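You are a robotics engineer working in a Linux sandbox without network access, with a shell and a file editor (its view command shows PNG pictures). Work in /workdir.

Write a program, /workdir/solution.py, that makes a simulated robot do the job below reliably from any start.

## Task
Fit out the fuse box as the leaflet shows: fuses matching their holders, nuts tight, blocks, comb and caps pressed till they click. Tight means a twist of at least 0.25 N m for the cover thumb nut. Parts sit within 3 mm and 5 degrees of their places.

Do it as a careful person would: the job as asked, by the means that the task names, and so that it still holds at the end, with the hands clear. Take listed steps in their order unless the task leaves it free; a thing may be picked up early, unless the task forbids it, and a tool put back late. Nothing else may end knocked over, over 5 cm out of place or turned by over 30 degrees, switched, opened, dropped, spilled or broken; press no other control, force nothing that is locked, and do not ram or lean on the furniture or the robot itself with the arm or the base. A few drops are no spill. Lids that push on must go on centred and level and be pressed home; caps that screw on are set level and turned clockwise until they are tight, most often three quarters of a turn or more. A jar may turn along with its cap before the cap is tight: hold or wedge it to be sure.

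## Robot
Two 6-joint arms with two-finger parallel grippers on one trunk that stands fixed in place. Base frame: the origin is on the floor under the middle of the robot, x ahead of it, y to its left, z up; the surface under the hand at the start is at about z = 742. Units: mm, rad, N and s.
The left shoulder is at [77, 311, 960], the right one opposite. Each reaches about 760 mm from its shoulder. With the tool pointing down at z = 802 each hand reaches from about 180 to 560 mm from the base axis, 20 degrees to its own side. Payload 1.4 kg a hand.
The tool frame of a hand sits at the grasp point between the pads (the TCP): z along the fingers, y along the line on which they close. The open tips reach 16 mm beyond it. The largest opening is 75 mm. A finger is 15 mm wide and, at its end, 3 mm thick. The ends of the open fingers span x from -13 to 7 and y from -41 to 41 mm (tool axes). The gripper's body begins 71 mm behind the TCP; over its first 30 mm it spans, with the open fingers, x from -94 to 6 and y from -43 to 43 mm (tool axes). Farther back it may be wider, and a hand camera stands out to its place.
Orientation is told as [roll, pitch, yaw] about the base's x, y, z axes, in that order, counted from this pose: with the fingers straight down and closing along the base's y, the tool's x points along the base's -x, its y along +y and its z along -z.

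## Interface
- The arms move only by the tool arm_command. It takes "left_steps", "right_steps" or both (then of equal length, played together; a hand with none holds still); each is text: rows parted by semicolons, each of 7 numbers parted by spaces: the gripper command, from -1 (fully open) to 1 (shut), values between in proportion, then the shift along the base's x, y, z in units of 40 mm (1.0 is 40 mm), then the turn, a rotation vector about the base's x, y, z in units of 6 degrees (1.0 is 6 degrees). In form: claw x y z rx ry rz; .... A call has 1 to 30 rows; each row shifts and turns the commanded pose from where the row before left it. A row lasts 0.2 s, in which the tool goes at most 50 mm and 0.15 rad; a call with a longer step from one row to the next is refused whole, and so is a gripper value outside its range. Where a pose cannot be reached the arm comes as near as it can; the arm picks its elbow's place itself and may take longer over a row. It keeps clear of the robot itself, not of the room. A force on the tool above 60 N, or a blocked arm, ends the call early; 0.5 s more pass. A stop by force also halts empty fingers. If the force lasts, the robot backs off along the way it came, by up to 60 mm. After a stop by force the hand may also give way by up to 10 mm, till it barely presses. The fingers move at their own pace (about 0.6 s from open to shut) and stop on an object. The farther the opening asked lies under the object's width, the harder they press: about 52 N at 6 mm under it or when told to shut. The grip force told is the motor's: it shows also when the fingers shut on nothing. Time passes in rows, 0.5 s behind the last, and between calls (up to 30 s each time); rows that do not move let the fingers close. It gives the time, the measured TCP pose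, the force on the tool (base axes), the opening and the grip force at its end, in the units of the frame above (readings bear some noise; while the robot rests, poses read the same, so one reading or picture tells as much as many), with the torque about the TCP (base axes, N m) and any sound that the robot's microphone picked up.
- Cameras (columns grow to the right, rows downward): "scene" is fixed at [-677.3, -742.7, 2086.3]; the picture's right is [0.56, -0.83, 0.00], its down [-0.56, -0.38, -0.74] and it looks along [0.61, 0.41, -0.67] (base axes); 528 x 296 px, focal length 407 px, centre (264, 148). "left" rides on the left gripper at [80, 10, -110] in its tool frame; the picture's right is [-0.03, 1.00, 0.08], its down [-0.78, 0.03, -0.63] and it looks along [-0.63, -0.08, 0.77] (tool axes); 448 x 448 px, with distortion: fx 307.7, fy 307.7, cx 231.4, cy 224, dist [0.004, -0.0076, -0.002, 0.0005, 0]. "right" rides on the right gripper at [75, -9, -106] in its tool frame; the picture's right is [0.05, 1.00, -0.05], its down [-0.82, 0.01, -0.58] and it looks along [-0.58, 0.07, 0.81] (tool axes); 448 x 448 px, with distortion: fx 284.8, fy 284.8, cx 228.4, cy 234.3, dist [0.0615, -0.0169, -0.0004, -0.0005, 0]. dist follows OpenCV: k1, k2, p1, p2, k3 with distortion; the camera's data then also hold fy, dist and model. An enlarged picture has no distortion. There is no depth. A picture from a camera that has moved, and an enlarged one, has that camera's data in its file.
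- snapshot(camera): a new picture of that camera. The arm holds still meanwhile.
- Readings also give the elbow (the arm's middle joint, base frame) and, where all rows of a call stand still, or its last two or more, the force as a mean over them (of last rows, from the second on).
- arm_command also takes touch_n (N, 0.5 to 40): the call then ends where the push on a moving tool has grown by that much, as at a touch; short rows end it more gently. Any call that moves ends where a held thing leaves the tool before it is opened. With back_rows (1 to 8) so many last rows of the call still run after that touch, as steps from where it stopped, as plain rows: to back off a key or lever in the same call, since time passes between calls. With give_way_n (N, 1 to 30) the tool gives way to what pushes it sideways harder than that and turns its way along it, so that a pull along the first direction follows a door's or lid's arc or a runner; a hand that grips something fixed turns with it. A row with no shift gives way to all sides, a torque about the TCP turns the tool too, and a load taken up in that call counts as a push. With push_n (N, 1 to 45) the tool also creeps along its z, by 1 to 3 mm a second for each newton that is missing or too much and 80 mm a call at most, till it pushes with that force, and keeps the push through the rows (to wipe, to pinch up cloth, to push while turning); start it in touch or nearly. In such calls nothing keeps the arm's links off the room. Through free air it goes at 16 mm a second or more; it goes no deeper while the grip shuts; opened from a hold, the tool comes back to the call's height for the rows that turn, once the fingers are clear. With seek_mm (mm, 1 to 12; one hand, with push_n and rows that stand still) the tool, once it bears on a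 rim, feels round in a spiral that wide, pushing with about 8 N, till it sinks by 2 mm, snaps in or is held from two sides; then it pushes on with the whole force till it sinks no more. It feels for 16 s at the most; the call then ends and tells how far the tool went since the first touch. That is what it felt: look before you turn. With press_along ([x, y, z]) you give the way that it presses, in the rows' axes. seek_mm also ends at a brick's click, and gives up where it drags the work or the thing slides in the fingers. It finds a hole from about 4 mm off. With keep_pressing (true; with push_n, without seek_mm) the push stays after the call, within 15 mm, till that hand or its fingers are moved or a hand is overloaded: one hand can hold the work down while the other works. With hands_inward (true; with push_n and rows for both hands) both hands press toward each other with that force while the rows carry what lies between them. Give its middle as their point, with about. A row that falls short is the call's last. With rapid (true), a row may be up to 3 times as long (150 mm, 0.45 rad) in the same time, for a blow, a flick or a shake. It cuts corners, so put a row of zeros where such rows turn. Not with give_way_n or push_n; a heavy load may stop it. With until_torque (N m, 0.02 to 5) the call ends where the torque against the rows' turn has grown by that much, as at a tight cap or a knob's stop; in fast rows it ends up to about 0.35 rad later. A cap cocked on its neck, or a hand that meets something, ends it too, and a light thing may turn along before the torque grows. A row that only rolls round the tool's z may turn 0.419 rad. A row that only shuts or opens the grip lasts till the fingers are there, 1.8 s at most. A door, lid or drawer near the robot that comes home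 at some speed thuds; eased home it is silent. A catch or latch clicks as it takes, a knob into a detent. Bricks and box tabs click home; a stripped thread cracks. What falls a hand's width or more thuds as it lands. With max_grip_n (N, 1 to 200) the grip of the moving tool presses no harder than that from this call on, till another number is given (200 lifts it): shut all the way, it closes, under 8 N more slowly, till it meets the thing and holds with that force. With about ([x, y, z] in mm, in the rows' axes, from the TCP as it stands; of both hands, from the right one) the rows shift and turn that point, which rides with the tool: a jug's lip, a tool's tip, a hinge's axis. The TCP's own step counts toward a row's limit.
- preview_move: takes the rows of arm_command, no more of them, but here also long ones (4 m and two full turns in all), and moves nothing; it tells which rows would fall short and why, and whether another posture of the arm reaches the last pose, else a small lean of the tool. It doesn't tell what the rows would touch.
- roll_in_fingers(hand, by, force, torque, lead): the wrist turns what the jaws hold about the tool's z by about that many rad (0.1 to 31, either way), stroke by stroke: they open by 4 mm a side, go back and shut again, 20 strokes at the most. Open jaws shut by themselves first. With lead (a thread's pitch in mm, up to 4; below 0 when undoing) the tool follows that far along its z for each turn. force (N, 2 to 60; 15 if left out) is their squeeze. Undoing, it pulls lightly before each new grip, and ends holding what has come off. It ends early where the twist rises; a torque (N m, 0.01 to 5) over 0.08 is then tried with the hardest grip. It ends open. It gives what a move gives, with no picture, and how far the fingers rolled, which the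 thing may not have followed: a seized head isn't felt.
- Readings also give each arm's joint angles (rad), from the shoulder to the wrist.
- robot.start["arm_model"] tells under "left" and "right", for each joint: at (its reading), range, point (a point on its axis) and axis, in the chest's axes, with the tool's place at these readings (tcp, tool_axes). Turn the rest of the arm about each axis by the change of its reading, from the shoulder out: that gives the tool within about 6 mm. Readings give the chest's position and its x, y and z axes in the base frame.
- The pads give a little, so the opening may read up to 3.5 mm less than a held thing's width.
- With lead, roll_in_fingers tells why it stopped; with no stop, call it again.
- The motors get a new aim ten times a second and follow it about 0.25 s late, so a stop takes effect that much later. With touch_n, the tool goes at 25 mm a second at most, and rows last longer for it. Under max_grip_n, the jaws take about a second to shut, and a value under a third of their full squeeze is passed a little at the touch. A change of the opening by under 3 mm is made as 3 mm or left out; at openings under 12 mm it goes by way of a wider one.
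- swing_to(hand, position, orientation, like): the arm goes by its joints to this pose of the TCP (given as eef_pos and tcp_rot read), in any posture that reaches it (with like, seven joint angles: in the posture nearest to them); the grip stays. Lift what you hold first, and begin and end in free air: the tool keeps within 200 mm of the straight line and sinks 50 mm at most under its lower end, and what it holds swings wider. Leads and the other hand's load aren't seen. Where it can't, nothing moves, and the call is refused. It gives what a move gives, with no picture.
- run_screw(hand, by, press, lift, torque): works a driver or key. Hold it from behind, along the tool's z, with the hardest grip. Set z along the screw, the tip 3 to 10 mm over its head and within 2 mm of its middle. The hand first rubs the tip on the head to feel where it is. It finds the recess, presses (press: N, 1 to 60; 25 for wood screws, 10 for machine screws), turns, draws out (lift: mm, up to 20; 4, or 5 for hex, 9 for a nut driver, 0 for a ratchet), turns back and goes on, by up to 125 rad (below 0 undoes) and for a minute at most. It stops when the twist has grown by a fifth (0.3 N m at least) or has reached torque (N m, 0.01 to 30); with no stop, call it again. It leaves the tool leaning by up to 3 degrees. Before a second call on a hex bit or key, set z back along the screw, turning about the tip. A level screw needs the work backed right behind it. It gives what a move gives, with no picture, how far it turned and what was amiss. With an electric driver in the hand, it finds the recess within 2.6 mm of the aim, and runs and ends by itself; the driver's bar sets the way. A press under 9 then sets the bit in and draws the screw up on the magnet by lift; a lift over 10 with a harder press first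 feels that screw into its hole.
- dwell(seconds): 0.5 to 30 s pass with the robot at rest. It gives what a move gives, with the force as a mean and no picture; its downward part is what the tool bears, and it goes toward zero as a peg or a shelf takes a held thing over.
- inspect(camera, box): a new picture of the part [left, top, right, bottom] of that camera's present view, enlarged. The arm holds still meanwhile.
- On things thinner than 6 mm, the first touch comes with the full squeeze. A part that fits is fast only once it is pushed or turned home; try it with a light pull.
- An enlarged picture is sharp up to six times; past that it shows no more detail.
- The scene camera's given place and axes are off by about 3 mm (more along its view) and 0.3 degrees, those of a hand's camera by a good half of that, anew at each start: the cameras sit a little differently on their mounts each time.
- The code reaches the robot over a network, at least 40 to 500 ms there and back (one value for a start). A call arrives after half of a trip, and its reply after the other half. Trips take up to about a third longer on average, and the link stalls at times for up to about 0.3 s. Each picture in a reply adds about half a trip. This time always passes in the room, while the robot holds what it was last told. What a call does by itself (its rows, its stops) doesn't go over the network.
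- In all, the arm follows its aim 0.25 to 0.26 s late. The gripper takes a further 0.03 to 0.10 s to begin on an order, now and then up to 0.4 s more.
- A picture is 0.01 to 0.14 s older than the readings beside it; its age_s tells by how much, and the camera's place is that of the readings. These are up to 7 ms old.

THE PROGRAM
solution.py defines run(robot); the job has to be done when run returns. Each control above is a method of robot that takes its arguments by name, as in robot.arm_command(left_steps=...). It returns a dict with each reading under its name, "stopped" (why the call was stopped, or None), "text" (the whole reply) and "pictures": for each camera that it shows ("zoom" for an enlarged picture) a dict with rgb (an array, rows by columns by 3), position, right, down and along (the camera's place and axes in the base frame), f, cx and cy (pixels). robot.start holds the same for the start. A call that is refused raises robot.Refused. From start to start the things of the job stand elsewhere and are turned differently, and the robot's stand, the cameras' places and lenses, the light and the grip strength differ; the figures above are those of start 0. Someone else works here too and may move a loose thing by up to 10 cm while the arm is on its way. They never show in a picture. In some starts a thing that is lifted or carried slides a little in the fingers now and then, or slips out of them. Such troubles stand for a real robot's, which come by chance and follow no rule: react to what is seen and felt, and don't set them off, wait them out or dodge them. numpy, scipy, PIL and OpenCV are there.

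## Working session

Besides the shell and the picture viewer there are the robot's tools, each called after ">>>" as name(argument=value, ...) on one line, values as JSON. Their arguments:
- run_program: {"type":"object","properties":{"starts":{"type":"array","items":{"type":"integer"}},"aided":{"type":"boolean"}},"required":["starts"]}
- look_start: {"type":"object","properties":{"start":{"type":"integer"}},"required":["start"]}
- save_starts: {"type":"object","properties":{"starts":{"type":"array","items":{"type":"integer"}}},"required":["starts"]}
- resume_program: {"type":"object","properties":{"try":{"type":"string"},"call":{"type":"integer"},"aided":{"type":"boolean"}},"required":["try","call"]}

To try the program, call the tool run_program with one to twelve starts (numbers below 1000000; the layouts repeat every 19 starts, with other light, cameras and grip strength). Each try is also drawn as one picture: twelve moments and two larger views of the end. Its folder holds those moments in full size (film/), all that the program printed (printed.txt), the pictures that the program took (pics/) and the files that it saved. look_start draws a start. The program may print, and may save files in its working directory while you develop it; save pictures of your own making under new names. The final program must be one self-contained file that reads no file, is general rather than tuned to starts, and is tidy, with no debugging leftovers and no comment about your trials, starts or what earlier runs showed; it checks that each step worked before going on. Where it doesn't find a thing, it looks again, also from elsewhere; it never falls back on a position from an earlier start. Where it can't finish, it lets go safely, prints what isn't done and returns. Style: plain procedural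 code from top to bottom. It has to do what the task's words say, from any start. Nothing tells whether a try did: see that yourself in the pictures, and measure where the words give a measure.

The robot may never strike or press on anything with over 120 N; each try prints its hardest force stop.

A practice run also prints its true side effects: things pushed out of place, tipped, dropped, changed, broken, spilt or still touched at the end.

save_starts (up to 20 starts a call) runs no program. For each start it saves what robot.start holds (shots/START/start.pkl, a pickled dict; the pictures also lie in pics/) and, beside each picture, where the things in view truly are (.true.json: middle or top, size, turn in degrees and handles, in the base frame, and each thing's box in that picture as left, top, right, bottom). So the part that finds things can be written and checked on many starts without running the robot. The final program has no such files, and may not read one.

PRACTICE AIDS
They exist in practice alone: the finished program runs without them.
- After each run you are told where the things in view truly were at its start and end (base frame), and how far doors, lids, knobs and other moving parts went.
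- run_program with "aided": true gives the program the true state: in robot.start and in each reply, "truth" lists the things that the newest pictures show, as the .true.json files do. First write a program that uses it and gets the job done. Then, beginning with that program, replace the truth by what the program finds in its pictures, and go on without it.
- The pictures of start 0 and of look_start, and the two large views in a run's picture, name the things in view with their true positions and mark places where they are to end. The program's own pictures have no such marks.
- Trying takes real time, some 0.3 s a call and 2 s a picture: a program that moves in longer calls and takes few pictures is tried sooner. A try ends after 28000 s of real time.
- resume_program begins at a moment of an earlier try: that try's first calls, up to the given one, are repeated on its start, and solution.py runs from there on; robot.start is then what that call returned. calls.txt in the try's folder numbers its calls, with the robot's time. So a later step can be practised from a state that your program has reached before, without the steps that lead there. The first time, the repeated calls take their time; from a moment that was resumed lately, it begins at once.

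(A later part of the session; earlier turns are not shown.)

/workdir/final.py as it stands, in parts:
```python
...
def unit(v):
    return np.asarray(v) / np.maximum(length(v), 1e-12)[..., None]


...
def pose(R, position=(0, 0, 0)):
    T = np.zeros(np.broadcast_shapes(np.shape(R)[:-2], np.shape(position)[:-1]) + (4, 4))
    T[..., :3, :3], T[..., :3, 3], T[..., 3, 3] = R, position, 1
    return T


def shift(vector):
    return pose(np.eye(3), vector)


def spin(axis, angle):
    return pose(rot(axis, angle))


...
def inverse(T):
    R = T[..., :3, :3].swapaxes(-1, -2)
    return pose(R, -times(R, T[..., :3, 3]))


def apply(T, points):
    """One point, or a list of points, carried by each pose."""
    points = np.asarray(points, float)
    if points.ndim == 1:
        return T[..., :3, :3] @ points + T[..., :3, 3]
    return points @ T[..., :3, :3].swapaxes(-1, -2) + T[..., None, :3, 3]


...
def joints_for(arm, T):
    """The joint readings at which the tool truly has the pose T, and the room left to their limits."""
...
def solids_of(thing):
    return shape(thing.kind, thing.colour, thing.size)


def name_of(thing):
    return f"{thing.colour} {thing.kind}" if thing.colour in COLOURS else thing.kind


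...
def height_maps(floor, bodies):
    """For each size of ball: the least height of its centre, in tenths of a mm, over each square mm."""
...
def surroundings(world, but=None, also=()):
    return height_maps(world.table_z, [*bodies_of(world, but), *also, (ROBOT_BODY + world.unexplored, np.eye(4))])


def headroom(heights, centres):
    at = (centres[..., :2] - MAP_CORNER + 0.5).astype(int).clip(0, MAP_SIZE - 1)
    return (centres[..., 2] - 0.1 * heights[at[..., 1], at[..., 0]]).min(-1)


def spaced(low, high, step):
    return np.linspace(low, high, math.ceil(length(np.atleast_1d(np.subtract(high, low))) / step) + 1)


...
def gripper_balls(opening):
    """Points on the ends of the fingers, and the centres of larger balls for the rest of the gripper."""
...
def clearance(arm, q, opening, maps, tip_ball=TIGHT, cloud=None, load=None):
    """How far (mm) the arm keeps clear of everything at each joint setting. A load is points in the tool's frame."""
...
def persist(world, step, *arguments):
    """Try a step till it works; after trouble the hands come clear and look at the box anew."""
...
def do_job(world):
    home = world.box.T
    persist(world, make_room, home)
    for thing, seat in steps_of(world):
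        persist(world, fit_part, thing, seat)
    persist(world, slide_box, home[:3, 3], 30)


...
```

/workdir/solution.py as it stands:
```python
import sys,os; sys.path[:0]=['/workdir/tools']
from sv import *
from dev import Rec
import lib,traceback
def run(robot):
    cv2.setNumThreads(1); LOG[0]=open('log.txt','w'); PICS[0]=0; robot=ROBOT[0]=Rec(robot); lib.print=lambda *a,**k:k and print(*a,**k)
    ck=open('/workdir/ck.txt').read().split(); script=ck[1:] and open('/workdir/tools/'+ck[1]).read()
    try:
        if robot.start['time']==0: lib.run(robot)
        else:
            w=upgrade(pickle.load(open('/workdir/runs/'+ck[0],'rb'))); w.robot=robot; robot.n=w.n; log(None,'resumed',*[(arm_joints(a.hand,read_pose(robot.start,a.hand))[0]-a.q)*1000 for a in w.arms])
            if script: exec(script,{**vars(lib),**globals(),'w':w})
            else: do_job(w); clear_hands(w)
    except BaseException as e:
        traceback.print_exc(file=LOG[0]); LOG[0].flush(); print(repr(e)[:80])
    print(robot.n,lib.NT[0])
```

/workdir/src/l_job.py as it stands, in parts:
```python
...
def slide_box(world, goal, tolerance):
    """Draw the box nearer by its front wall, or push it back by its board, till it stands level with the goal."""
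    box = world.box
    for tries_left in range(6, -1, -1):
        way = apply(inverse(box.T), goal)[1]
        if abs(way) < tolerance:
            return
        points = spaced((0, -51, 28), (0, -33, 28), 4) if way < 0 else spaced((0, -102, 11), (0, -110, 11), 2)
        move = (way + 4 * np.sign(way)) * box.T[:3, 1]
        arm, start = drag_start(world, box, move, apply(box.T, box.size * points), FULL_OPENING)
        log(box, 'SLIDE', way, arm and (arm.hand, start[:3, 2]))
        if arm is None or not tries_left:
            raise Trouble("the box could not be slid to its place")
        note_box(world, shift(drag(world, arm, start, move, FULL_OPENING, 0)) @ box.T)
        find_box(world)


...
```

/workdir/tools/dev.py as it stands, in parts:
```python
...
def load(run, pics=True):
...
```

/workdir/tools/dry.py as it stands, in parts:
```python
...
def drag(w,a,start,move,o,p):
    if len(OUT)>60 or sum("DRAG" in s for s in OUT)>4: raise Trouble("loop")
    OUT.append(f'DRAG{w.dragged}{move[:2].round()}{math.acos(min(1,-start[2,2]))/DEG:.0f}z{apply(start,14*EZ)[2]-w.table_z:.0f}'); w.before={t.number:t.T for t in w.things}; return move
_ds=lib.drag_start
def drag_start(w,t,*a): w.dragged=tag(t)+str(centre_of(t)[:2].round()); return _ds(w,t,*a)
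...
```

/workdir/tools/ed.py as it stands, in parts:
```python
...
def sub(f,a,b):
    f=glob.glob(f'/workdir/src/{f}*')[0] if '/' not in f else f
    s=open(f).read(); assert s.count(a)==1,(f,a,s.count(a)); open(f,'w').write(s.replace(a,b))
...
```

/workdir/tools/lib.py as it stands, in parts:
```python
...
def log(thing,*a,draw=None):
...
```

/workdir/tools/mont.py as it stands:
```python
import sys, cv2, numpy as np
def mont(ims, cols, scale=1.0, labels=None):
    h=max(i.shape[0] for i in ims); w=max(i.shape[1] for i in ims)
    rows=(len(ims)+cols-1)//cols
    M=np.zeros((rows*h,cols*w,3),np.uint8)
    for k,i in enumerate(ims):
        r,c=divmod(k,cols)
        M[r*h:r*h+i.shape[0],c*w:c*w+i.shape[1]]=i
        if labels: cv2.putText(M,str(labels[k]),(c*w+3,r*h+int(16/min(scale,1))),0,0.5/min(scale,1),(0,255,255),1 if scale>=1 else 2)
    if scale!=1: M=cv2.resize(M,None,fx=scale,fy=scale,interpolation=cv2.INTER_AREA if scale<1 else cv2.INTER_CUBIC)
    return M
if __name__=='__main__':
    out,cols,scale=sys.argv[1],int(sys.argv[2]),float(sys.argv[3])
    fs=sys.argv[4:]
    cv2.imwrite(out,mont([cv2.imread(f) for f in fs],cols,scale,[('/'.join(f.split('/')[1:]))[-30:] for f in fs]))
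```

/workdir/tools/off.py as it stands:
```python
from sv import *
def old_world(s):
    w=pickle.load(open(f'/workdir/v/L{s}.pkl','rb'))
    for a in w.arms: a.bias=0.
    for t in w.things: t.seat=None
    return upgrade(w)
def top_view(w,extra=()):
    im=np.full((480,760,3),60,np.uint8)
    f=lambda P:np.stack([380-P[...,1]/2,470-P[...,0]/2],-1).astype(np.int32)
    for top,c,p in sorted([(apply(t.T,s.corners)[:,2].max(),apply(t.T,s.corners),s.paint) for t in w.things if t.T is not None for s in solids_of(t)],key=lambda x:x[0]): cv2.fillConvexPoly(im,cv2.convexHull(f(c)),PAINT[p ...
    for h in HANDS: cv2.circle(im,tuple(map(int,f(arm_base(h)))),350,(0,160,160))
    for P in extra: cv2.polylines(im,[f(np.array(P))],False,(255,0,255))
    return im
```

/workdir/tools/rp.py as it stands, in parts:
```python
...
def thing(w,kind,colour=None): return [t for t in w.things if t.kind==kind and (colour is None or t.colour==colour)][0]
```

```bash
cd /workdir && cat > /tmp/t1.py <<'E'
import sys; sys.path[:0]=['/workdir/tools']
from off import *
import lib
w=pickle.load(open('/tmp/fail.pkl','rb')); box=thing=w.box
way = apply(inverse(box.T), w.home[:3,3])[1]
move = (way + 4 * np.sign(way)) * box.T[:3, 1]
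opening=75; world=w
turns = np.array(list(itertools.product([0], range(0, 71, 5), [0]))) * DEG
frames = spin(EZ, math.atan2(move[1], move[0])) @ pose(Rotation.from_euler("ZYZ", turns*(1,-1,1)).as_matrix() @ TOOL_DOWN)
before, after, best = surroundings(world), surroundings(world, thing), (np.inf, None, None)
alone = height_maps(0, [(solids_of(thing), thing.T)])[TIGHT]
for point in apply(box.T,box.size*np.array([(0,-102,11),(0,-108,11)])):
  for arm in w.arms:
    T = shift(point) @ frames @ shift(-14 * EZ)
    tips = apply(T, gripper_balls(opening)[0])
    rise = np.maximum(0.1 - headroom(before[TIGHT], tips), 0)
    hook = np.max([0.1 - headroom(alone, tips + far * unit(move)) for far in (4, 8, 12, 16)], 0) - rise
    T = shift(spaced(0 * move, move, 10)[:, None] + np.outer(rise, EZ)) @ T
    q, room = joints_for(arm, T)
    print(arm.hand, 'tilt',T[0,:,0,2].round(2)); print(' rise',rise.round(1),'\n hook',hook.round(1),'\n room',room.min(0).round(2),'\n c0',clearance(arm, q[0], opening, before).round(0),'\n c',clearance(arm, q, opening, after).min(0).round(0))
E
python3 /tmp/t1.py
```

```text
left tilt [0.   0.09 0.17 0.26 0.34 0.42 0.5  0.57 0.64 0.71 0.77 0.82 0.87 0.91 0.94]
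 rise [3.1 1.7 0.4 0.  0.  0.  0.  0.  0.  0.  0.  0.  0.  0.  0. ] 
 hook [13.  11.8 11.8 12.2 12.2 12.2 12.2 15.5 15.8 16.1 16.3 16.6 16.7 16.8 16.9] 
 room [-0.01  0.18  0.47  0.77  0.97  1.05  0.98  0.92  0.87  0.81  0.77  0.69  0.61  0.52  0.44] 
 c0 [ -52.  -35.  -32.  -29.   -7.   -3. -133. -146. -160. -174. -188. -202. -217. -231. -244.] 
 c [  11.   10.    8.    7.    7.    6. -133. -146. -160. -174. -188. -202. -217. -231. -244.]
right tilt [0.   0.09 0.17 0.26 0.34 0.42 0.5  0.57 0.64 0.71 0.77 0.82 0.87 0.91 0.94]
 rise [3.1 1.7 0.4 0.  0.  0.  0.  0.  0.  0.  0.  0.  0.  0.  0. ] 
 hook [13.  11.8 11.8 12.2 12.2 12.2 12.2 15.5 15.8 16.1 16.3 16.6 16.7 16.8 16.9] 
 room [-0.01 -0.01  0.02  0.21  0.46  0.74  1.01  1.04  0.96  0.88  0.8   0.72  0.64  0.56  0.48] 
 c0 [ -52.  -35.  -32.  -29.   -7. -118. -131. -145. -162. -175. -189. -203. -218. -232. -247.] 
 c [  10.   10.    8.    7.    7. -118. -131. -145. -162. -175. -189. -203. -218. -232. -247.]
left tilt [0.   0.09 0.17 0.26 0.34 0.42 0.5  0.57 0.64 0.71 0.77 0.82 0.87 0.91 0.94]
 rise [0. 0. 0. 0. 0. 0. 0. 0. 0. 0. 0. 0. 0. 0. 0.] 
 hook [12.1 11.6 11.2 10.7 10.3  9.8  9.3  8.9  8.4  8.   7.5  7.1  6.8  6.4  6.1] 
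 room [-0.01  0.26  0.56  0.84  0.99  1.03  0.97  0.91  0.85  0.8   0.76  0.68  0.6   0.51  0.43] 
 c0 [ -41.  -36.  -30.  -11.   -7. -120. -133. -146. -162. -175. -188. -202. -217. -231. -244.] 
 c [   8.    8.    8.    7.    7. -120. -133. -146. -162. -175. -188. -202. -217. -231. -244.]
right tilt [0.   0.09 0.17 0.26 0.34 0.42 0.5  0.57 0.64 0.71 0.77 0.82 0.87 0.91 0.94]
 rise [0. 0. 0. 0. 0. 0. 0. 0. 0. 0. 0. 0. 0. 0. 0.] 
 hook [12.1 11.6 11.2 10.7 10.3  9.8  9.3  8.9  8.4  8.   7.5  7.1  6.8  6.4  6.1] 
 room [-0.01 -0.01  0.07  0.27  0.54  0.82  1.02  1.03  0.95  0.87  0.79  0.71  0.63  0.55  0.47] 
 c0 [ -41.  -36.  -30.  -11. -105. -118. -131. -149. -162. -175. -189. -203. -218. -232. -247.] 
 c [   8.    8.    7.    7. -105. -118. -131. -149. -162. -175. -189. -203. -218. -232. -247.]
```

```bash
cd /workdir && cat tools/ed.py && python3 - <<'E'
import sys; sys.path[:0]=['tools']
from ed import *
sub('l','''        arm, start = drag_start(world, box, move, apply(box.T, box.size * points), FULL_OPENING)
        log(box, 'SLIDE', way, arm and (arm.hand, start[:3, 2]))
''','''        for opening in (FULL_OPENING, 0):
            arm, start = drag_start(world, box, move, apply(box.T, box.size * points), opening)
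            if arm:
                break
        log(box, 'SLIDE', way, opening, arm and (arm.hand, start[:3, 2]))
''')
sub('l','drag(world, arm, start, move, FULL_OPENING, 0)','drag(world, arm, start, move, opening, 0)')
E
sed -i 's/z{apply(start,14\*EZ)\[2\]-w.table_z:.0f}/z{apply(start,14*EZ)[2]-w.table_z:.0f}o{o}x{start[:3,0].round(1)}/' tools/dry.py
python3 tools/dry.py runs/043_start229/ck199.pkl runs/043_start231/ck198.pkl runs/043_start240/ck197.pkl runs/043_start256/ck198.pkl 2>&1 | cut -c1-300
```

```text
import glob
def sub(f,a,b):
    f=glob.glob(f'/workdir/src/{f}*')[0] if '/' not in f else f
    s=open(f).read(); assert s.count(a)==1,(f,a,s.count(a)); open(f,'w').write(s.replace(a,b))
def redef(name,text):
    """replace top-level function name (with decorators) by text"""
    import ast
    for f in glob.glob('/workdir/src/*.py'):
        s=open(f).read(); L=s.split('\n')
        for n in ast.parse(s).body:
            if isinstance(n,ast.FunctionDef) and n.name==name:
                a=min([n.lineno]+[d.lineno for d in n.decorator_list])-1
                new=text.strip('\n').split('\n') if text.strip() else []
                open(f,'w').write('\n'.join(L[:a]+new+L[n.end_lineno+(0 if new else 2):])); return
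    raise KeyError(name)
229 [534.  79.] 29 DRAGbox[534.  79.][-88.   0.]5z30o75.0x[-1.   0.  -0.1] comL38s com:(6.0) nut:e89/35 DRAGbox[446.  79.][92. -0.]0z12o0x[0.3 1.  0. ]
231 [598. 126.] 31 DRAGbox[598. 126.][-152.  -18.]15z29o75.0x[-1.  -0.1 -0.3] DRAGyhol[665. 607.][-66. -22.]50z16o0x[-0.3  0.9  0. ] covR15!68 capR54s!74 com:(4.9) capR50!68 DRAGbox[446. 108.][156.  19.]0z11o0x[0.1 1.  0. ]
240 [534. -19.] 29 DRAGbox[534. -19.][-88.  -4.]10z29o75.0x[-1.  -0.  -0.2] capR54s!73 capR50!48 com:(5.5) DRAGbox[446. -24.][92.  4.]0z11o0x[ 0.5 -0.8  0. ]
256 [583.  22.] 32 DRAGbox[583.  22.][-137.   -1.]20z29o75.0x[-0.9 -0.  -0.3] DRAGnut[741. -78.][-85. -43.]60z19o0x[ 0.2 -0.9 -0.4] comL46s!54 com:(5.5) cap:e81/5 cap:(2.7) DRAGbox[446.  21.][141.   1.]5z12o0x[ 0.3  1.  -0. ]
```

```bash
cd /workdir && python3 - <<'E'
import sys; sys.path[:0]=['tools']
from ed import *
sub('l','''        persist(world, fit_part, thing, seat)
''','''        persist(world, fit_part, thing, seat)
        print("Fitted:", name_of(thing))
''')
E
python3 tools/build.py && cp -r src src_048 && cp final.py solution.py && awk 'length>130{print FILENAME": "FNR": "length}' final.py
```

```text
lines 2295 undefined {'trouble'} unused set() long 9
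undefined in persist {'trouble'}
undefined in run {'trouble'}
final.py: 491: 131
final.py: 1135: 133
final.py: 1202: 132
final.py: 1264: 137
final.py: 1562: 138
final.py: 1907: 135
final.py: 1910: 131
final.py: 2116: 135
final.py: 2213: 133
```

```bash
cd /workdir && cmp final.py solution.py && echo same && ls runs | tail -5
```

```text
same
047_start332
047_start336
047_start347
047_start351
047_start366
```

>>> run_program(starts=[380,381,382,383,384,385,386,387,388,389,390,391], aided=false)

```text
start 380: the program ran to its end; ended at 2760 s after 1826 calls; force stops 0; side effects: none; picture: runs/048_start380/film.png
truly, at the start (base frame, mm): blue cartridge fuse middle [261.0, 94.0, 761.0], turned -180.0 degrees; red cartridge fuse middle [489.0, 199.0, 761.0], turned 162.0 degrees; green cartridge fuse middle [432.0, 102.0, 761.0], turned 7.0 degrees; yellow cartridge fuse middle [516.0, 254.0, 761.0], turned -92.0 degrees; fuse box cover middle [516.0, -317.0, 765.0], turned -105.0 degrees; blue fuse holder middle [341.0, 170.0, 753.0], turned -3.0 degrees; fuse cap middle [419.0, -169.0, 753.0], turned 125.0 degrees; red fuse holder middle [413.0, 288.0, 753.0], turned -28.0 degrees; green fuse holder middle [613.0, 391.0, 753.0], turned 39.0 degrees; fuse cap middle [338.0, -144.0, 753.0], turned -1.0 degrees; yellow fuse holder middle [397.0, 24.0, 753.0], turned -1.0 degrees; fuse cap middle [324.0, -281.0, 753.0], turned 19.0 degrees; isolator block middle [494.0, 139.0, 774.0], turned -99.0 degrees; busbar comb middle [714.0, 249.0, 747.0], turned 78.0 degrees; cover thumb nut middle [395.0, -278.0, 749.0], turned -25.0 degrees; fuse box base middle [546.0, -45.0, 788.0], turned -93.0 degrees
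truly, at the end (base frame, mm): blue cartridge fuse middle [533.0, -32.0, 817.0], turned 11.0 degrees; green cartridge fuse middle [531.0, -77.0, 817.0], turned -71.0 degrees; fuse box cover middle [533.0, -47.0, 811.0], turned -92.0 degrees; blue fuse holder middle [534.0, -32.0, 795.0], turned -92.0 degrees; fuse cap middle [534.0, -32.0, 834.0], turned -51.0 degrees; red fuse holder middle [532.0, -55.0, 795.0], turned -92.0 degrees; fuse cap middle [530.0, -100.0, 834.0], turned -113.0 degrees; green fuse holder middle [531.0, -77.0, 795.0], turned -92.0 degrees; fuse cap middle [532.0, -55.0, 834.0], turned 85.0 degrees; yellow fuse holder middle [530.0, -100.0, 795.0], turned -92.0 degrees; fuse cap middle [531.0, -77.0, 834.0], turned -44.0 degrees; isolator block middle [535.0, -2.0, 800.0], turned -93.0 degrees; busbar comb middle [571.0, -53.0, 802.0], turned -93.0 degrees; cover thumb nut middle [536.0, 40.0, 828.0], turned 7.0 degrees; cover thumb nut middle [529.0, -135.0, 828.0], turned 49.0 degrees
Fitted: isolator
Fitted: blue holder
Fitted: red holder
Fitted: green holder
Fitted: yellow holder
Fitted: comb
Fitted: cover
Fitted: nut
Fitted: nut
Fitted: blue fuse
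Fitted: red fuse
Fitted: green fuse
Fitted: yellow fuse
Fitted: cap
Fitted: cap
Fitted: cap
Fitted: cap
The fuse box is fitted out.

start 381: the program ran to its end; ended at 2443 s after 1630 calls; force stops 0; side effects: none; picture: runs/048_start381/film.png
truly, at the start (base frame, mm): blue cartridge fuse middle [575.0, 505.0, 754.0], turned 88.0 degrees; red cartridge fuse middle [351.0, 164.0, 754.0], turned 94.0 degrees; green cartridge fuse middle [373.0, 309.0, 754.0], turned 36.0 degrees; yellow cartridge fuse middle [528.0, 420.0, 754.0], turned -110.0 degrees; fuse box cover middle [543.0, -196.0, 758.0], turned -77.0 degrees; blue fuse holder middle [460.0, 473.0, 745.0], turned -92.0 degrees; fuse cap middle [457.0, -249.0, 745.0], turned 135.0 degrees; red fuse holder middle [437.0, 368.0, 745.0], turned 96.0 degrees; fuse cap middle [382.0, 184.0, 745.0], turned 81.0 degrees; green fuse holder middle [268.0, 365.0, 745.0], turned 174.0 degrees; yellow fuse holder middle [614.0, 569.0, 745.0], turned -79.0 degrees; fuse cap middle [379.0, -44.0, 745.0], turned -69.0 degrees; isolator block middle [488.0, 274.0, 767.0], turned -108.0 degrees; busbar comb middle [731.0, 316.0, 739.0], turned 59.0 degrees; cover thumb nut middle [363.0, -252.0, 741.0], turned -57.0 degrees; cover thumb nut middle [666.0, 212.0, 741.0], turned -96.0 degrees
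truly, at the end (base frame, mm): blue cartridge fuse middle [544.0, 97.0, 812.0], turned -165.0 degrees; red cartridge fuse middle [544.0, 74.0, 812.0], turned -48.0 degrees; green cartridge fuse middle [544.0, 50.0, 812.0], turned -71.0 degrees; yellow cartridge fuse middle [544.0, 26.0, 812.0], turned -130.0 degrees; fuse box cover middle [544.0, 82.0, 806.0], turned -89.0 degrees; blue fuse holder middle [544.0, 98.0, 789.0], turned -89.0 degrees; fuse cap middle [544.0, 98.0, 829.0], turned -139.0 degrees; red fuse holder middle [543.0, 74.0, 789.0], turned -89.0 degrees; fuse cap middle [543.0, 50.0, 829.0], turned 50.0 degrees; green fuse holder middle [543.0, 50.0, 789.0], turned -89.0 degrees; fuse cap middle [544.0, 27.0, 829.0], turned 18.0 degrees; yellow fuse holder middle [544.0, 27.0, 789.0], turned -89.0 degrees; fuse cap middle [543.0, 74.0, 829.0], turned -71.0 degrees; isolator block middle [543.0, 129.0, 794.0], turned -89.0 degrees; busbar comb middle [583.0, 78.0, 797.0], turned -89.0 degrees; cover thumb nut middle [545.0, -10.0, 824.0], turned -174.0 degrees
Fitted: isolator
Fitted: blue holder
Fitted: red holder
Fitted: green holder
Fitted: yellow holder
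Fitted: comb
Fitted: cover
Fitted: nut
Fitted: nut
Fitted: blue fuse
Fitted: red fuse
Fitted: green fuse
Fitted: yellow fuse
Fitted: cap
Fitted: cap
Fitted: cap
Fitted: cap
Trying again: stopped in row 3 (left hand): the arm was blocked; the commanded pose is now the measured one
The fuse box is fitted out.

start 382: the program ran to its end; ended at 2783 s after 1751 calls; force stops 0; side effects: none; picture: runs/048_start382/film.png
truly, at the start (base frame, mm): blue cartridge fuse middle [466.0, 400.0, 754.0], turned -46.0 degrees; red cartridge fuse middle [444.0, 588.0, 754.0], turned -2.0 degrees; green cartridge fuse middle [418.0, 646.0, 754.0], turned -116.0 degrees; yellow cartridge fuse middle [289.0, 185.0, 754.0], turned 39.0 degrees; fuse box cover middle [530.0, -152.0, 758.0], turned -79.0 degrees; blue fuse holder middle [413.0, 466.0, 762.0], turned -77.0 degrees; fuse cap middle [631.0, 232.0, 746.0], turned 128.0 degrees; red fuse holder middle [442.0, 316.0, 762.0], turned -53.0 degrees; fuse cap middle [644.0, 2.0, 746.0], turned -54.0 degrees; green fuse holder middle [576.0, 547.0, 746.0], turned -81.0 degrees; fuse cap middle [366.0, -207.0, 746.0], turned -3.0 degrees; yellow fuse holder middle [308.0, 539.0, 746.0], turned -58.0 degrees; fuse cap middle [497.0, -313.0, 746.0], turned 67.0 degrees; isolator block middle [283.0, 373.0, 753.0], turned 78.0 degrees; busbar comb middle [692.0, 450.0, 740.0], turned -3.0 degrees; cover thumb nut middle [376.0, -78.0, 742.0], turned 99.0 degrees
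truly, at the end (base frame, mm): blue cartridge fuse middle [488.0, 136.0, 809.0], turned -94.0 degrees; red cartridge fuse middle [490.0, 114.0, 809.0], turned -58.0 degrees; yellow cartridge fuse middle [492.0, 69.0, 809.0], turned -42.0 degrees; fuse box cover middle [490.0, 121.0, 803.0], turned -87.0 degrees; blue fuse holder middle [488.0, 136.0, 787.0], turned -87.0 degrees; fuse cap middle [492.0, 69.0, 826.0], turned 64.0 degrees; red fuse holder middle [489.0, 114.0, 787.0], turned -87.0 degrees; fuse cap middle [489.0, 114.0, 826.0], turned 21.0 degrees; green fuse holder middle [491.0, 92.0, 787.0], turned -87.0 degrees; fuse cap middle [488.0, 136.0, 826.0], turned 14.0 degrees; yellow fuse holder middle [492.0, 69.0, 787.0], turned -87.0 degrees; fuse cap middle [491.0, 92.0, 826.0], turned -168.0 degrees; isolator block middle [487.0, 165.0, 792.0], turned -87.0 degrees; cover thumb nut middle [485.0, 206.0, 819.0], turned 130.0 degrees; cover thumb nut middle [494.0, 35.0, 819.0], turned 82.0 degrees
Fitted: isolator
Fitted: blue holder
Trying again: stopped in row 6 (left hand): the held thing left the tool; the commanded pose is now the measured one
Trying again: stopped in row 4 (left hand): the held thing left the tool; the commanded pose is now the measured one
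Fitted: red holder
Fitted: green holder
Fitted: yellow holder
Fitted: comb
Fitted: cover
Fitted: nut
Fitted: nut
Fitted: blue fuse
Fitted: red fuse
Fitted: green fuse
Fitted: yellow fuse
Fitted: cap
Fitted: cap
Fitted: cap
Fitted: cap
The fuse box is fitted out.

start 383: the program ran to its end; ended at 2759 s after 1741 calls; force stops 0; side effects: none; picture: runs/048_start383/film.png
truly, at the start (base frame, mm): blue cartridge fuse middle [473.0, 571.0, 755.0], turned -36.0 degrees; green cartridge fuse middle [426.0, 455.0, 755.0], turned 8.0 degrees; yellow cartridge fuse middle [412.0, 397.0, 755.0], turned -107.0 degrees; fuse box cover middle [609.0, -160.0, 759.0], turned -84.0 degrees; blue fuse holder middle [339.0, 527.0, 747.0], turned -3.0 degrees; fuse cap middle [717.0, -71.0, 746.0], turned -124.0 degrees; red fuse holder middle [420.0, 306.0, 747.0], turned 2.0 degrees; fuse cap middle [741.0, -273.0, 746.0], turned -118.0 degrees; green fuse holder middle [436.0, 81.0, 747.0], turned 138.0 degrees; yellow fuse holder middle [670.0, 605.0, 747.0], turned -149.0 degrees; fuse cap middle [440.0, -301.0, 746.0], turned 118.0 degrees; isolator block middle [520.0, 297.0, 768.0], turned -98.0 degrees; busbar comb middle [506.0, 408.0, 741.0], turned 143.0 degrees; cover thumb nut middle [586.0, -302.0, 743.0], turned -44.0 degrees; cover thumb nut middle [479.0, -46.0, 743.0], turned -47.0 degrees
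truly, at the end (base frame, mm): blue cartridge fuse middle [591.0, 141.0, 811.0], turned -94.0 degrees; green cartridge fuse middle [594.0, 96.0, 811.0], turned 133.0 degrees; yellow cartridge fuse middle [596.0, 73.0, 811.0], turned 108.0 degrees; fuse box cover middle [593.0, 126.0, 805.0], turned -86.0 degrees; blue fuse holder middle [592.0, 141.0, 788.0], turned -86.0 degrees; fuse cap middle [593.0, 118.0, 827.0], turned -133.0 degrees; red fuse holder middle [593.0, 118.0, 788.0], turned -86.0 degrees; fuse cap middle [592.0, 141.0, 827.0], turned 25.0 degrees; green fuse holder middle [594.0, 96.0, 789.0], turned -86.0 degrees; fuse cap middle [597.0, 73.0, 827.0], turned -64.0 degrees; yellow fuse holder middle [597.0, 73.0, 788.0], turned -86.0 degrees; fuse cap middle [595.0, 96.0, 828.0], turned 153.0 degrees; isolator block middle [589.0, 170.0, 793.0], turned -86.0 degrees; busbar comb middle [631.0, 125.0, 796.0], turned -86.0 degrees; cover thumb nut middle [599.0, 38.0, 821.0], turned 165.0 degrees; cover thumb nut middle [586.0, 212.0, 821.0], turned 95.0 degrees
Fitted: isolator
Trying again: stopped in row 5 (left hand): the held thing left the tool; the commanded pose is now the measured one
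Fitted: blue holder
Trying again: stopped in row 8 (left hand): the held thing left the tool; the commanded pose is now the measured one
Fitted: red holder
Fitted: green holder
Fitted: yellow holder
Fitted: comb
Fitted: cover
Fitted: nut
Fitted: nut
Fitted: blue fuse
Fitted: red fuse
Fitted: green fuse
Fitted: yellow fuse
Fitted: cap
Fitted: cap
Fitted: cap
Fitted: cap
The fuse box is fitted out.

start 384: the program ran to its end; ended at 2797 s after 1646 calls; force stops 0; side effects: none; picture: runs/048_start384/film.png
truly, at the start (base frame, mm): blue cartridge fuse middle [466.0, 159.0, 754.0], turned -42.0 degrees; red cartridge fuse middle [722.0, -9.0, 754.0], turned 8.0 degrees; green cartridge fuse middle [601.0, 433.0, 754.0], turned 56.0 degrees; yellow cartridge fuse middle [556.0, 411.0, 754.0], turned -49.0 degrees; fuse box cover middle [580.0, -353.0, 758.0], turned -88.0 degrees; blue fuse holder middle [475.0, 246.0, 746.0], turned -176.0 degrees; fuse cap middle [430.0, -451.0, 746.0], turned -124.0 degrees; red fuse holder middle [446.0, 520.0, 746.0], turned 100.0 degrees; fuse cap middle [477.0, -222.0, 746.0], turned -153.0 degrees; green fuse holder middle [304.0, 306.0, 746.0], turned -128.0 degrees; fuse cap middle [325.0, -197.0, 746.0], turned -29.0 degrees; yellow fuse holder middle [767.0, 249.0, 746.0], turned 162.0 degrees; fuse cap middle [607.0, -219.0, 746.0], turned 101.0 degrees; isolator block middle [382.0, -51.0, 753.0], turned -7.0 degrees; busbar comb middle [328.0, 125.0, 741.0], turned 35.0 degrees; cover thumb nut middle [328.0, -255.0, 743.0], turned 123.0 degrees
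truly, at the end (base frame, mm): blue cartridge fuse middle [575.0, -21.0, 807.0], turned -36.0 degrees; green cartridge fuse middle [566.0, -62.0, 807.0], turned 18.0 degrees; yellow cartridge fuse middle [562.0, -83.0, 807.0], turned -118.0 degrees; fuse box cover middle [571.0, -35.0, 801.0], turned -101.0 degrees; blue fuse holder middle [575.0, -21.0, 785.0], turned -102.0 degrees; fuse cap middle [575.0, -21.0, 822.0], turned 124.0 degrees; red fuse holder middle [570.0, -42.0, 785.0], turned -102.0 degrees; fuse cap middle [561.0, -83.0, 822.0], turned -155.0 degrees; green fuse holder middle [565.0, -62.0, 785.0], turned -102.0 degrees; fuse cap middle [565.0, -62.0, 822.0], turned 102.0 degrees; yellow fuse holder middle [561.0, -83.0, 785.0], turned -102.0 degrees; fuse cap middle [570.0, -42.0, 822.0], turned 172.0 degrees; isolator block middle [580.0, 6.0, 790.0], turned -102.0 degrees; busbar comb middle [606.0, -46.0, 793.0], turned -102.0 degrees; cover thumb nut middle [588.0, 45.0, 816.0], turned -145.0 degrees; cover thumb nut middle [554.0, -115.0, 816.0], turned -76.0 degrees
Fitted: isolator
Fitted: blue holder
Trying again: the fingers closed to 0.0 mm, not on the red holder
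Fitted: red holder
Fitted: green holder
Fitted: yellow holder
Fitted: comb
Fitted: cover
Fitted: nut
Fitted: nut
Fitted: blue fuse
Fitted: red fuse
Fitted: green fuse
Fitted: yellow fuse
Fitted: cap
Fitted: cap
Fitted: cap
Fitted: cap
The fuse box is fitted out.

start 385: the program ran to its end; ended at 3140 s after 1805 calls; force stops 0; side effects: none; picture: runs/048_start385/film.png
truly, at the start (base frame, mm): blue cartridge fuse middle [733.0, 16.0, 757.0], turned -9.0 degrees; red cartridge fuse middle [492.0, 129.0, 757.0], turned -172.0 degrees; green cartridge fuse middle [456.0, 78.0, 757.0], turned -96.0 degrees; yellow cartridge fuse middle [394.0, 99.0, 757.0], turned 77.0 degrees; fuse box cover middle [668.0, -246.0, 761.0], turned -89.0 degrees; blue fuse holder middle [413.0, -9.0, 749.0], turned 0.0 degrees; fuse cap middle [393.0, -211.0, 749.0], turned -148.0 degrees; red fuse holder middle [552.0, 258.0, 765.0], turned -40.0 degrees; green fuse holder middle [575.0, 362.0, 749.0], turned 9.0 degrees; yellow fuse holder middle [382.0, 236.0, 749.0], turned 22.0 degrees; fuse cap middle [416.0, -132.0, 749.0], turned 152.0 degrees; isolator block middle [441.0, 401.0, 756.0], turned 136.0 degrees; busbar comb middle [785.0, 381.0, 744.0], turned 86.0 degrees; cover thumb nut middle [514.0, -166.0, 745.0], turned 64.0 degrees; fuse box base middle [601.0, 22.0, 783.0], turned -92.0 degrees
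truly, at the end (base frame, mm): blue cartridge fuse middle [575.0, 38.0, 811.0], turned -164.0 degrees; red cartridge fuse middle [574.0, 17.0, 811.0], turned 161.0 degrees; green cartridge fuse middle [574.0, -4.0, 811.0], turned -149.0 degrees; yellow cartridge fuse middle [573.0, -25.0, 811.0], turned 104.0 degrees; fuse box cover middle [575.0, 23.0, 805.0], turned -91.0 degrees; blue fuse holder middle [575.0, 39.0, 790.0], turned -91.0 degrees; fuse cap middle [574.0, -5.0, 827.0], turned 64.0 degrees; red fuse holder middle [575.0, 17.0, 789.0], turned -91.0 degrees; fuse cap middle [574.0, -26.0, 827.0], turned -166.0 degrees; green fuse holder middle [574.0, -5.0, 789.0], turned -91.0 degrees; fuse cap middle [575.0, 38.0, 827.0], turned -91.0 degrees; yellow fuse holder middle [574.0, -26.0, 789.0], turned -91.0 degrees; fuse cap middle [575.0, 17.0, 827.0], turned 119.0 degrees; isolator block middle [575.0, 67.0, 794.0], turned -91.0 degrees; cover thumb nut middle [574.0, -60.0, 821.0], turned 20.0 degrees; cover thumb nut middle [575.0, 108.0, 821.0], turned -127.0 degrees
Fitted: isolator
Fitted: blue holder
Fitted: red holder
Fitted: green holder
Fitted: yellow holder
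Fitted: comb
Fitted: cover
Fitted: nut
Fitted: nut
Fitted: blue fuse
Fitted: red fuse
Fitted: green fuse
Fitted: yellow fuse
Fitted: cap
Fitted: cap
Fitted: cap
Fitted: cap
The fuse box is fitted out.

start 386: the program ran to its end; ended at 2856 s after 1656 calls; force stops 0; side effects: none; picture: runs/048_start386/film.png
truly, at the start (base frame, mm): blue cartridge fuse middle [673.0, 128.0, 758.0], turned -53.0 degrees; red cartridge fuse middle [638.0, 451.0, 758.0], turned -80.0 degrees; green cartridge fuse middle [482.0, 462.0, 758.0], turned -132.0 degrees; yellow cartridge fuse middle [316.0, 428.0, 758.0], turned -157.0 degrees; fuse box cover middle [547.0, -213.0, 761.0], turned -83.0 degrees; blue fuse holder middle [407.0, 320.0, 749.0], turned -101.0 degrees; red fuse holder middle [364.0, -6.0, 749.0], turned -11.0 degrees; fuse cap middle [407.0, -193.0, 749.0], turned -40.0 degrees; green fuse holder middle [287.0, 322.0, 749.0], turned -173.0 degrees; fuse cap middle [341.0, -150.0, 749.0], turned 174.0 degrees; yellow fuse holder middle [624.0, 502.0, 749.0], turned -89.0 degrees; fuse cap middle [690.0, -429.0, 749.0], turned 179.0 degrees; isolator block middle [360.0, 192.0, 770.0], turned -83.0 degrees; busbar comb middle [415.0, 411.0, 744.0], turned -179.0 degrees; cover thumb nut middle [660.0, -97.0, 746.0], turned -155.0 degrees; cover thumb nut middle [719.0, -309.0, 746.0], turned 145.0 degrees
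truly, at the end (base frame, mm): blue cartridge fuse middle [524.0, 68.0, 812.0], turned -130.0 degrees; red cartridge fuse middle [526.0, 47.0, 812.0], turned 150.0 degrees; fuse box cover middle [527.0, 55.0, 806.0], turned -85.0 degrees; blue fuse holder middle [525.0, 69.0, 790.0], turned -85.0 degrees; fuse cap middle [528.0, 25.0, 828.0], turned -178.0 degrees; red fuse holder middle [526.0, 47.0, 790.0], turned -85.0 degrees; fuse cap middle [526.0, 47.0, 828.0], turned 146.0 degrees; green fuse holder middle [528.0, 25.0, 790.0], turned -85.0 degrees; fuse cap middle [525.0, 68.0, 828.0], turned 58.0 degrees; yellow fuse holder middle [530.0, 3.0, 790.0], turned -85.0 degrees; fuse cap middle [530.0, 3.0, 828.0], turned -96.0 degrees; isolator block middle [522.0, 98.0, 795.0], turned -85.0 degrees; busbar comb middle [563.0, 54.0, 797.0], turned -85.0 degrees; cover thumb nut middle [519.0, 138.0, 822.0], turned -121.0 degrees; cover thumb nut middle [533.0, -30.0, 822.0], turned 4.0 degrees
Fitted: isolator
Fitted: blue holder
Fitted: red holder
Fitted: green holder
Fitted: yellow holder
Fitted: comb
Fitted: cover
Fitted: nut
Fitted: nut
Fitted: blue fuse
Fitted: red fuse
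Fitted: green fuse
Fitted: yellow fuse
Fitted: cap
Fitted: cap
Fitted: cap
Fitted: cap
The fuse box is fitted out.

start 387: the program ran to its end; ended at 2234 s after 1562 calls; force stops 0; side effects: none; picture: runs/048_start387/film.png
truly, at the start (base frame, mm): blue cartridge fuse middle [411.0, 314.0, 753.0], turned 104.0 degrees; red cartridge fuse middle [568.0, 489.0, 753.0], turned -47.0 degrees; fuse box cover middle [582.0, -302.0, 757.0], turned -87.0 degrees; blue fuse holder middle [507.0, 354.0, 746.0], turned -33.0 degrees; fuse cap middle [481.0, -445.0, 745.0], turned 18.0 degrees; red fuse holder middle [482.0, 190.0, 761.0], turned -89.0 degrees; fuse cap middle [417.0, -284.0, 745.0], turned -110.0 degrees; green fuse holder middle [321.0, 315.0, 746.0], turned -120.0 degrees; fuse cap middle [356.0, -63.0, 745.0], turned -3.0 degrees; yellow fuse holder middle [485.0, 258.0, 761.0], turned -112.0 degrees; fuse cap middle [240.0, -378.0, 745.0], turned 106.0 degrees; isolator block middle [321.0, 48.0, 752.0], turned 164.0 degrees; busbar comb middle [713.0, 166.0, 740.0], turned 85.0 degrees; cover thumb nut middle [477.0, -380.0, 742.0], turned 126.0 degrees; cover thumb nut middle [330.0, -328.0, 742.0], turned 22.0 degrees; fuse box base middle [506.0, -34.0, 778.0], turned -114.0 degrees
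truly, at the end (base frame, mm): blue cartridge fuse middle [521.0, -29.0, 805.0], turned 97.0 degrees; red cartridge fuse middle [512.0, -47.0, 805.0], turned -101.0 degrees; fuse box cover middle [515.0, -43.0, 799.0], turned -118.0 degrees; blue fuse holder middle [522.0, -29.0, 784.0], turned -117.0 degrees; fuse cap middle [503.0, -66.0, 820.0], turned 104.0 degrees; red fuse holder middle [512.0, -48.0, 784.0], turned -117.0 degrees; fuse cap middle [493.0, -84.0, 820.0], turned -104.0 degrees; green fuse holder middle [503.0, -66.0, 784.0], turned -117.0 degrees; fuse cap middle [512.0, -48.0, 820.0], turned 92.0 degrees; yellow fuse holder middle [493.0, -84.0, 784.0], turned -117.0 degrees; fuse cap middle [522.0, -29.0, 820.0], turned 104.0 degrees; isolator block middle [534.0, -5.0, 788.0], turned -117.0 degrees; busbar comb middle [545.0, -61.0, 791.0], turned -117.0 degrees; cover thumb nut middle [552.0, 29.0, 814.0], turned 29.0 degrees; cover thumb nut middle [479.0, -113.0, 814.0], turned -67.0 degrees
Fitted: isolator
Fitted: blue holder
Fitted: red holder
Fitted: green holder
Fitted: yellow holder
Fitted: comb
Fitted: cover
Fitted: nut
Fitted: nut
Fitted: blue fuse
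Fitted: red fuse
Fitted: green fuse
Fitted: yellow fuse
Fitted: cap
Fitted: cap
Fitted: cap
Fitted: cap
The fuse box is fitted out.

start 388: the program ran to its end; ended at 1105 s after 675 calls; force stops 0; side effects: none; picture: runs/048_start388/film.png
truly, at the start (base frame, mm): blue cartridge fuse middle [485.0, 189.0, 759.0], turned -123.0 degrees; yellow cartridge fuse middle [459.0, 144.0, 759.0], turned 46.0 degrees; fuse box cover middle [579.0, -288.0, 763.0], turned 89.0 degrees; blue fuse holder middle [484.0, 270.0, 752.0], turned -86.0 degrees; fuse cap middle [369.0, -67.0, 751.0], turned -5.0 degrees; red fuse holder middle [333.0, 34.0, 752.0], turned -58.0 degrees; fuse cap middle [352.0, -408.0, 751.0], turned -93.0 degrees; green fuse holder middle [357.0, 128.0, 752.0], turned -24.0 degrees; fuse cap middle [411.0, -332.0, 751.0], turned 60.0 degrees; yellow fuse holder middle [364.0, 368.0, 752.0], turned -32.0 degrees; fuse cap middle [347.0, -318.0, 751.0], turned 55.0 degrees; isolator block middle [748.0, 167.0, 758.0], turned -89.0 degrees; busbar comb middle [278.0, 202.0, 746.0], turned -44.0 degrees; cover thumb nut middle [381.0, -237.0, 748.0], turned 12.0 degrees; cover thumb nut middle [439.0, -239.0, 748.0], turned -106.0 degrees; fuse box base middle [532.0, -7.0, 784.0], turned -108.0 degrees
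truly, at the end (base frame, mm): blue cartridge fuse middle [485.0, 189.0, 759.0], turned -123.0 degrees; yellow cartridge fuse middle [459.0, 144.0, 759.0], turned 46.0 degrees; fuse box cover middle [579.0, -288.0, 763.0], turned 89.0 degrees; blue fuse holder middle [484.0, 270.0, 752.0], turned -86.0 degrees; fuse cap middle [369.0, -67.0, 751.0], turned -5.0 degrees; red fuse holder middle [333.0, 34.0, 752.0], turned -58.0 degrees; fuse cap middle [352.0, -408.0, 751.0], turned -93.0 degrees; green fuse holder middle [357.0, 128.0, 752.0], turned -24.0 degrees; fuse cap middle [411.0, -332.0, 751.0], turned 60.0 degrees; yellow fuse holder middle [364.0, 368.0, 752.0], turned -32.0 degrees; fuse cap middle [347.0, -318.0, 751.0], turned 55.0 degrees; isolator block middle [748.0, 167.0, 758.0], turned -89.0 degrees; busbar comb middle [278.0, 202.0, 746.0], turned -44.0 degrees; cover thumb nut middle [381.0, -237.0, 748.0], turned 12.0 degrees; cover thumb nut middle [439.0, -239.0, 748.0], turned -106.0 degrees
Looking again: not found: red fuse
Stopped: not found: red fuse
Not fitted: cover, blue holder, red holder, green holder, yellow holder, isolator, comb, blue fuse, red fuse, green fuse, yellow fuse, cap, cap, cap, cap, nut, nut

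start 389: the program ran to its end; ended at 2873 s after 1886 calls; force stops 0; side effects: none; picture: runs/048_start389/film.png
truly, at the start (base frame, mm): blue cartridge fuse middle [446.0, 204.0, 757.0], turned -54.0 degrees; red cartridge fuse middle [718.0, 393.0, 757.0], turned -163.0 degrees; green cartridge fuse middle [465.0, 340.0, 757.0], turned -19.0 degrees; yellow cartridge fuse middle [572.0, 265.0, 757.0], turned 43.0 degrees; fuse box cover middle [596.0, -255.0, 761.0], turned -102.0 degrees; blue fuse holder middle [386.0, 376.0, 748.0], turned -2.0 degrees; fuse cap middle [414.0, -99.0, 748.0], turned 169.0 degrees; red fuse holder middle [401.0, -8.0, 748.0], turned -14.0 degrees; fuse cap middle [580.0, -397.0, 748.0], turned 165.0 degrees; green fuse holder middle [484.0, 237.0, 748.0], turned 26.0 degrees; fuse cap middle [629.0, -475.0, 748.0], turned -167.0 degrees; yellow fuse holder middle [535.0, 548.0, 748.0], turned 73.0 degrees; fuse cap middle [529.0, -447.0, 748.0], turned -32.0 degrees; isolator block middle [370.0, 159.0, 756.0], turned 15.0 degrees; busbar comb middle [772.0, 295.0, 742.0], turned -37.0 degrees; cover thumb nut middle [740.0, -73.0, 744.0], turned 41.0 degrees
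truly, at the end (base frame, mm): blue cartridge fuse middle [566.0, 45.0, 814.0], turned -48.0 degrees; red cartridge fuse middle [567.0, 21.0, 814.0], turned 31.0 degrees; green cartridge fuse middle [569.0, -1.0, 814.0], turned 130.0 degrees; fuse box cover middle [567.0, 30.0, 808.0], turned -87.0 degrees; blue fuse holder middle [566.0, 45.0, 791.0], turned -88.0 degrees; fuse cap middle [566.0, 45.0, 831.0], turned 137.0 degrees; red fuse holder middle [567.0, 22.0, 791.0], turned -88.0 degrees; fuse cap middle [567.0, 22.0, 831.0], turned -18.0 degrees; green fuse holder middle [569.0, -1.0, 791.0], turned -88.0 degrees; fuse cap middle [569.0, -24.0, 831.0], turned -69.0 degrees; yellow fuse holder middle [569.0, -24.0, 791.0], turned -88.0 degrees; fuse cap middle [569.0, -1.0, 831.0], turned 18.0 degrees; isolator block middle [565.0, 75.0, 796.0], turned -88.0 degrees; busbar comb middle [606.0, 27.0, 799.0], turned -87.0 degrees; cover thumb nut middle [571.0, -60.0, 825.0], turned -1.0 degrees; cover thumb nut middle [563.0, 119.0, 825.0], turned 118.0 degrees
Fitted: isolator
Fitted: blue holder
Fitted: red holder
Fitted: green holder
Fitted: yellow holder
Fitted: comb
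Fitted: cover
Fitted: nut
Fitted: nut
Fitted: blue fuse
Fitted: red fuse
Fitted: green fuse
Fitted: yellow fuse
Fitted: cap
Fitted: cap
Fitted: cap
Fitted: cap
The fuse box is fitted out.

start 390: the program ran to its end; ended at 3513 s after 2104 calls; force stops 0; side effects: none; picture: runs/048_start390/film.png
truly, at the start (base frame, mm): blue cartridge fuse middle [443.0, 184.0, 758.0], turned -99.0 degrees; red cartridge fuse middle [440.0, 147.0, 758.0], turned -121.0 degrees; yellow cartridge fuse middle [384.0, -169.0, 758.0], turned 21.0 degrees; fuse box cover middle [528.0, -295.0, 762.0], turned -76.0 degrees; blue fuse holder middle [300.0, 2.0, 750.0], turned 27.0 degrees; fuse cap middle [613.0, -184.0, 750.0], turned 59.0 degrees; red fuse holder middle [338.0, 147.0, 766.0], turned -97.0 degrees; fuse cap middle [327.0, -79.0, 750.0], turned -89.0 degrees; green fuse holder middle [299.0, 245.0, 750.0], turned 55.0 degrees; fuse cap middle [289.0, -195.0, 750.0], turned -4.0 degrees; yellow fuse holder middle [601.0, 458.0, 750.0], turned 161.0 degrees; fuse cap middle [224.0, -346.0, 750.0], turned -160.0 degrees; isolator block middle [343.0, 397.0, 757.0], turned -66.0 degrees; busbar comb middle [684.0, 288.0, 745.0], turned -75.0 degrees; cover thumb nut middle [316.0, -226.0, 747.0], turned 65.0 degrees; cover thumb nut middle [462.0, -554.0, 747.0], turned 18.0 degrees
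truly, at the end (base frame, mm): blue cartridge fuse middle [490.0, -28.0, 809.0], turned -74.0 degrees; red cartridge fuse middle [491.0, -50.0, 809.0], turned -165.0 degrees; fuse box cover middle [491.0, -43.0, 804.0], turned -88.0 degrees; blue fuse holder middle [490.0, -28.0, 789.0], turned -88.0 degrees; fuse cap middle [491.0, -49.0, 824.0], turned 121.0 degrees; red fuse holder middle [491.0, -49.0, 789.0], turned -88.0 degrees; fuse cap middle [490.0, -28.0, 824.0], turned 107.0 degrees; green fuse holder middle [492.0, -70.0, 789.0], turned -88.0 degrees; fuse cap middle [492.0, -90.0, 824.0], turned -92.0 degrees; yellow fuse holder middle [492.0, -90.0, 789.0], turned -88.0 degrees; fuse cap middle [492.0, -69.0, 824.0], turned 65.0 degrees; isolator block middle [489.0, -1.0, 793.0], turned -88.0 degrees; busbar comb middle [525.0, -44.0, 795.0], turned -87.0 degrees; cover thumb nut middle [494.0, -122.0, 818.0], turned 113.0 degrees; cover thumb nut middle [488.0, 37.0, 818.0], turned 177.0 degrees
Fitted: isolator
Fitted: blue holder
Fitted: red holder
Fitted: green holder
Fitted: yellow holder
Fitted: comb
Fitted: cover
Fitted: nut
Fitted: nut
Fitted: blue fuse
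Trying again: the red fuse does not go home
Fitted: red fuse
Trying again: the green fuse does not go home
Fitted: green fuse
Fitted: yellow fuse
Fitted: cap
Fitted: cap
Fitted: cap
Fitted: cap
The fuse box is fitted out.

start 391: the program ran to its end; ended at 3843 s after 2071 calls; force stops 0; side effects: none; picture: runs/048_start391/film.png
truly, at the start (base frame, mm): blue cartridge fuse middle [381.0, 353.0, 765.0], turned -52.0 degrees; red cartridge fuse middle [498.0, 405.0, 765.0], turned 25.0 degrees; green cartridge fuse middle [652.0, 309.0, 765.0], turned -172.0 degrees; yellow cartridge fuse middle [549.0, 394.0, 765.0], turned -34.0 degrees; fuse box cover middle [646.0, -351.0, 768.0], turned -19.0 degrees; blue fuse holder middle [503.0, 512.0, 757.0], turned 102.0 degrees; fuse cap middle [367.0, -470.0, 757.0], turned -142.0 degrees; red fuse holder middle [274.0, 423.0, 757.0], turned 167.0 degrees; fuse cap middle [370.0, -265.0, 757.0], turned -176.0 degrees; green fuse holder middle [360.0, 169.0, 757.0], turned -22.0 degrees; fuse cap middle [443.0, -490.0, 757.0], turned -37.0 degrees; yellow fuse holder middle [652.0, 17.0, 757.0], turned -179.0 degrees; fuse cap middle [427.0, -167.0, 757.0], turned -111.0 degrees; isolator block middle [284.0, 284.0, 763.0], turned -112.0 degrees; busbar comb middle [606.0, 348.0, 751.0], turned -84.0 degrees; cover thumb nut middle [625.0, -228.0, 753.0], turned 179.0 degrees
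truly, at the end (base frame, mm): blue cartridge fuse middle [525.0, 8.0, 816.0], turned 33.0 degrees; red cartridge fuse middle [526.0, -12.0, 816.0], turned -42.0 degrees; green cartridge fuse middle [527.0, -34.0, 816.0], turned -88.0 degrees; yellow cartridge fuse middle [529.0, -54.0, 816.0], turned 58.0 degrees; fuse box cover middle [526.0, -7.0, 810.0], turned -87.0 degrees; blue fuse holder middle [525.0, 8.0, 795.0], turned -86.0 degrees; fuse cap middle [529.0, -55.0, 831.0], turned -121.0 degrees; red fuse holder middle [526.0, -13.0, 795.0], turned -86.0 degrees; fuse cap middle [526.0, -13.0, 831.0], turned 78.0 degrees; green fuse holder middle [527.0, -34.0, 795.0], turned -86.0 degrees; fuse cap middle [527.0, -34.0, 831.0], turned 0.0 degrees; yellow fuse holder middle [529.0, -54.0, 795.0], turned -86.0 degrees; fuse cap middle [525.0, 8.0, 831.0], turned 64.0 degrees; isolator block middle [523.0, 35.0, 800.0], turned -86.0 degrees; busbar comb middle [560.0, -8.0, 802.0], turned -86.0 degrees; cover thumb nut middle [531.0, -86.0, 825.0], turned 122.0 degrees
Fitted: isolator
Fitted: blue holder
Trying again: that is out of the left arm's reach
Fitted: red holder
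Fitted: green holder
Fitted: yellow holder
Fitted: comb
Fitted: cover
Fitted: nut
Fitted: nut
Fitted: blue fuse
Fitted: red fuse
Fitted: green fuse
Fitted: yellow fuse
Fitted: cap
Fitted: cap
Fitted: cap
Fitted: cap
The fuse box is fitted out.
```

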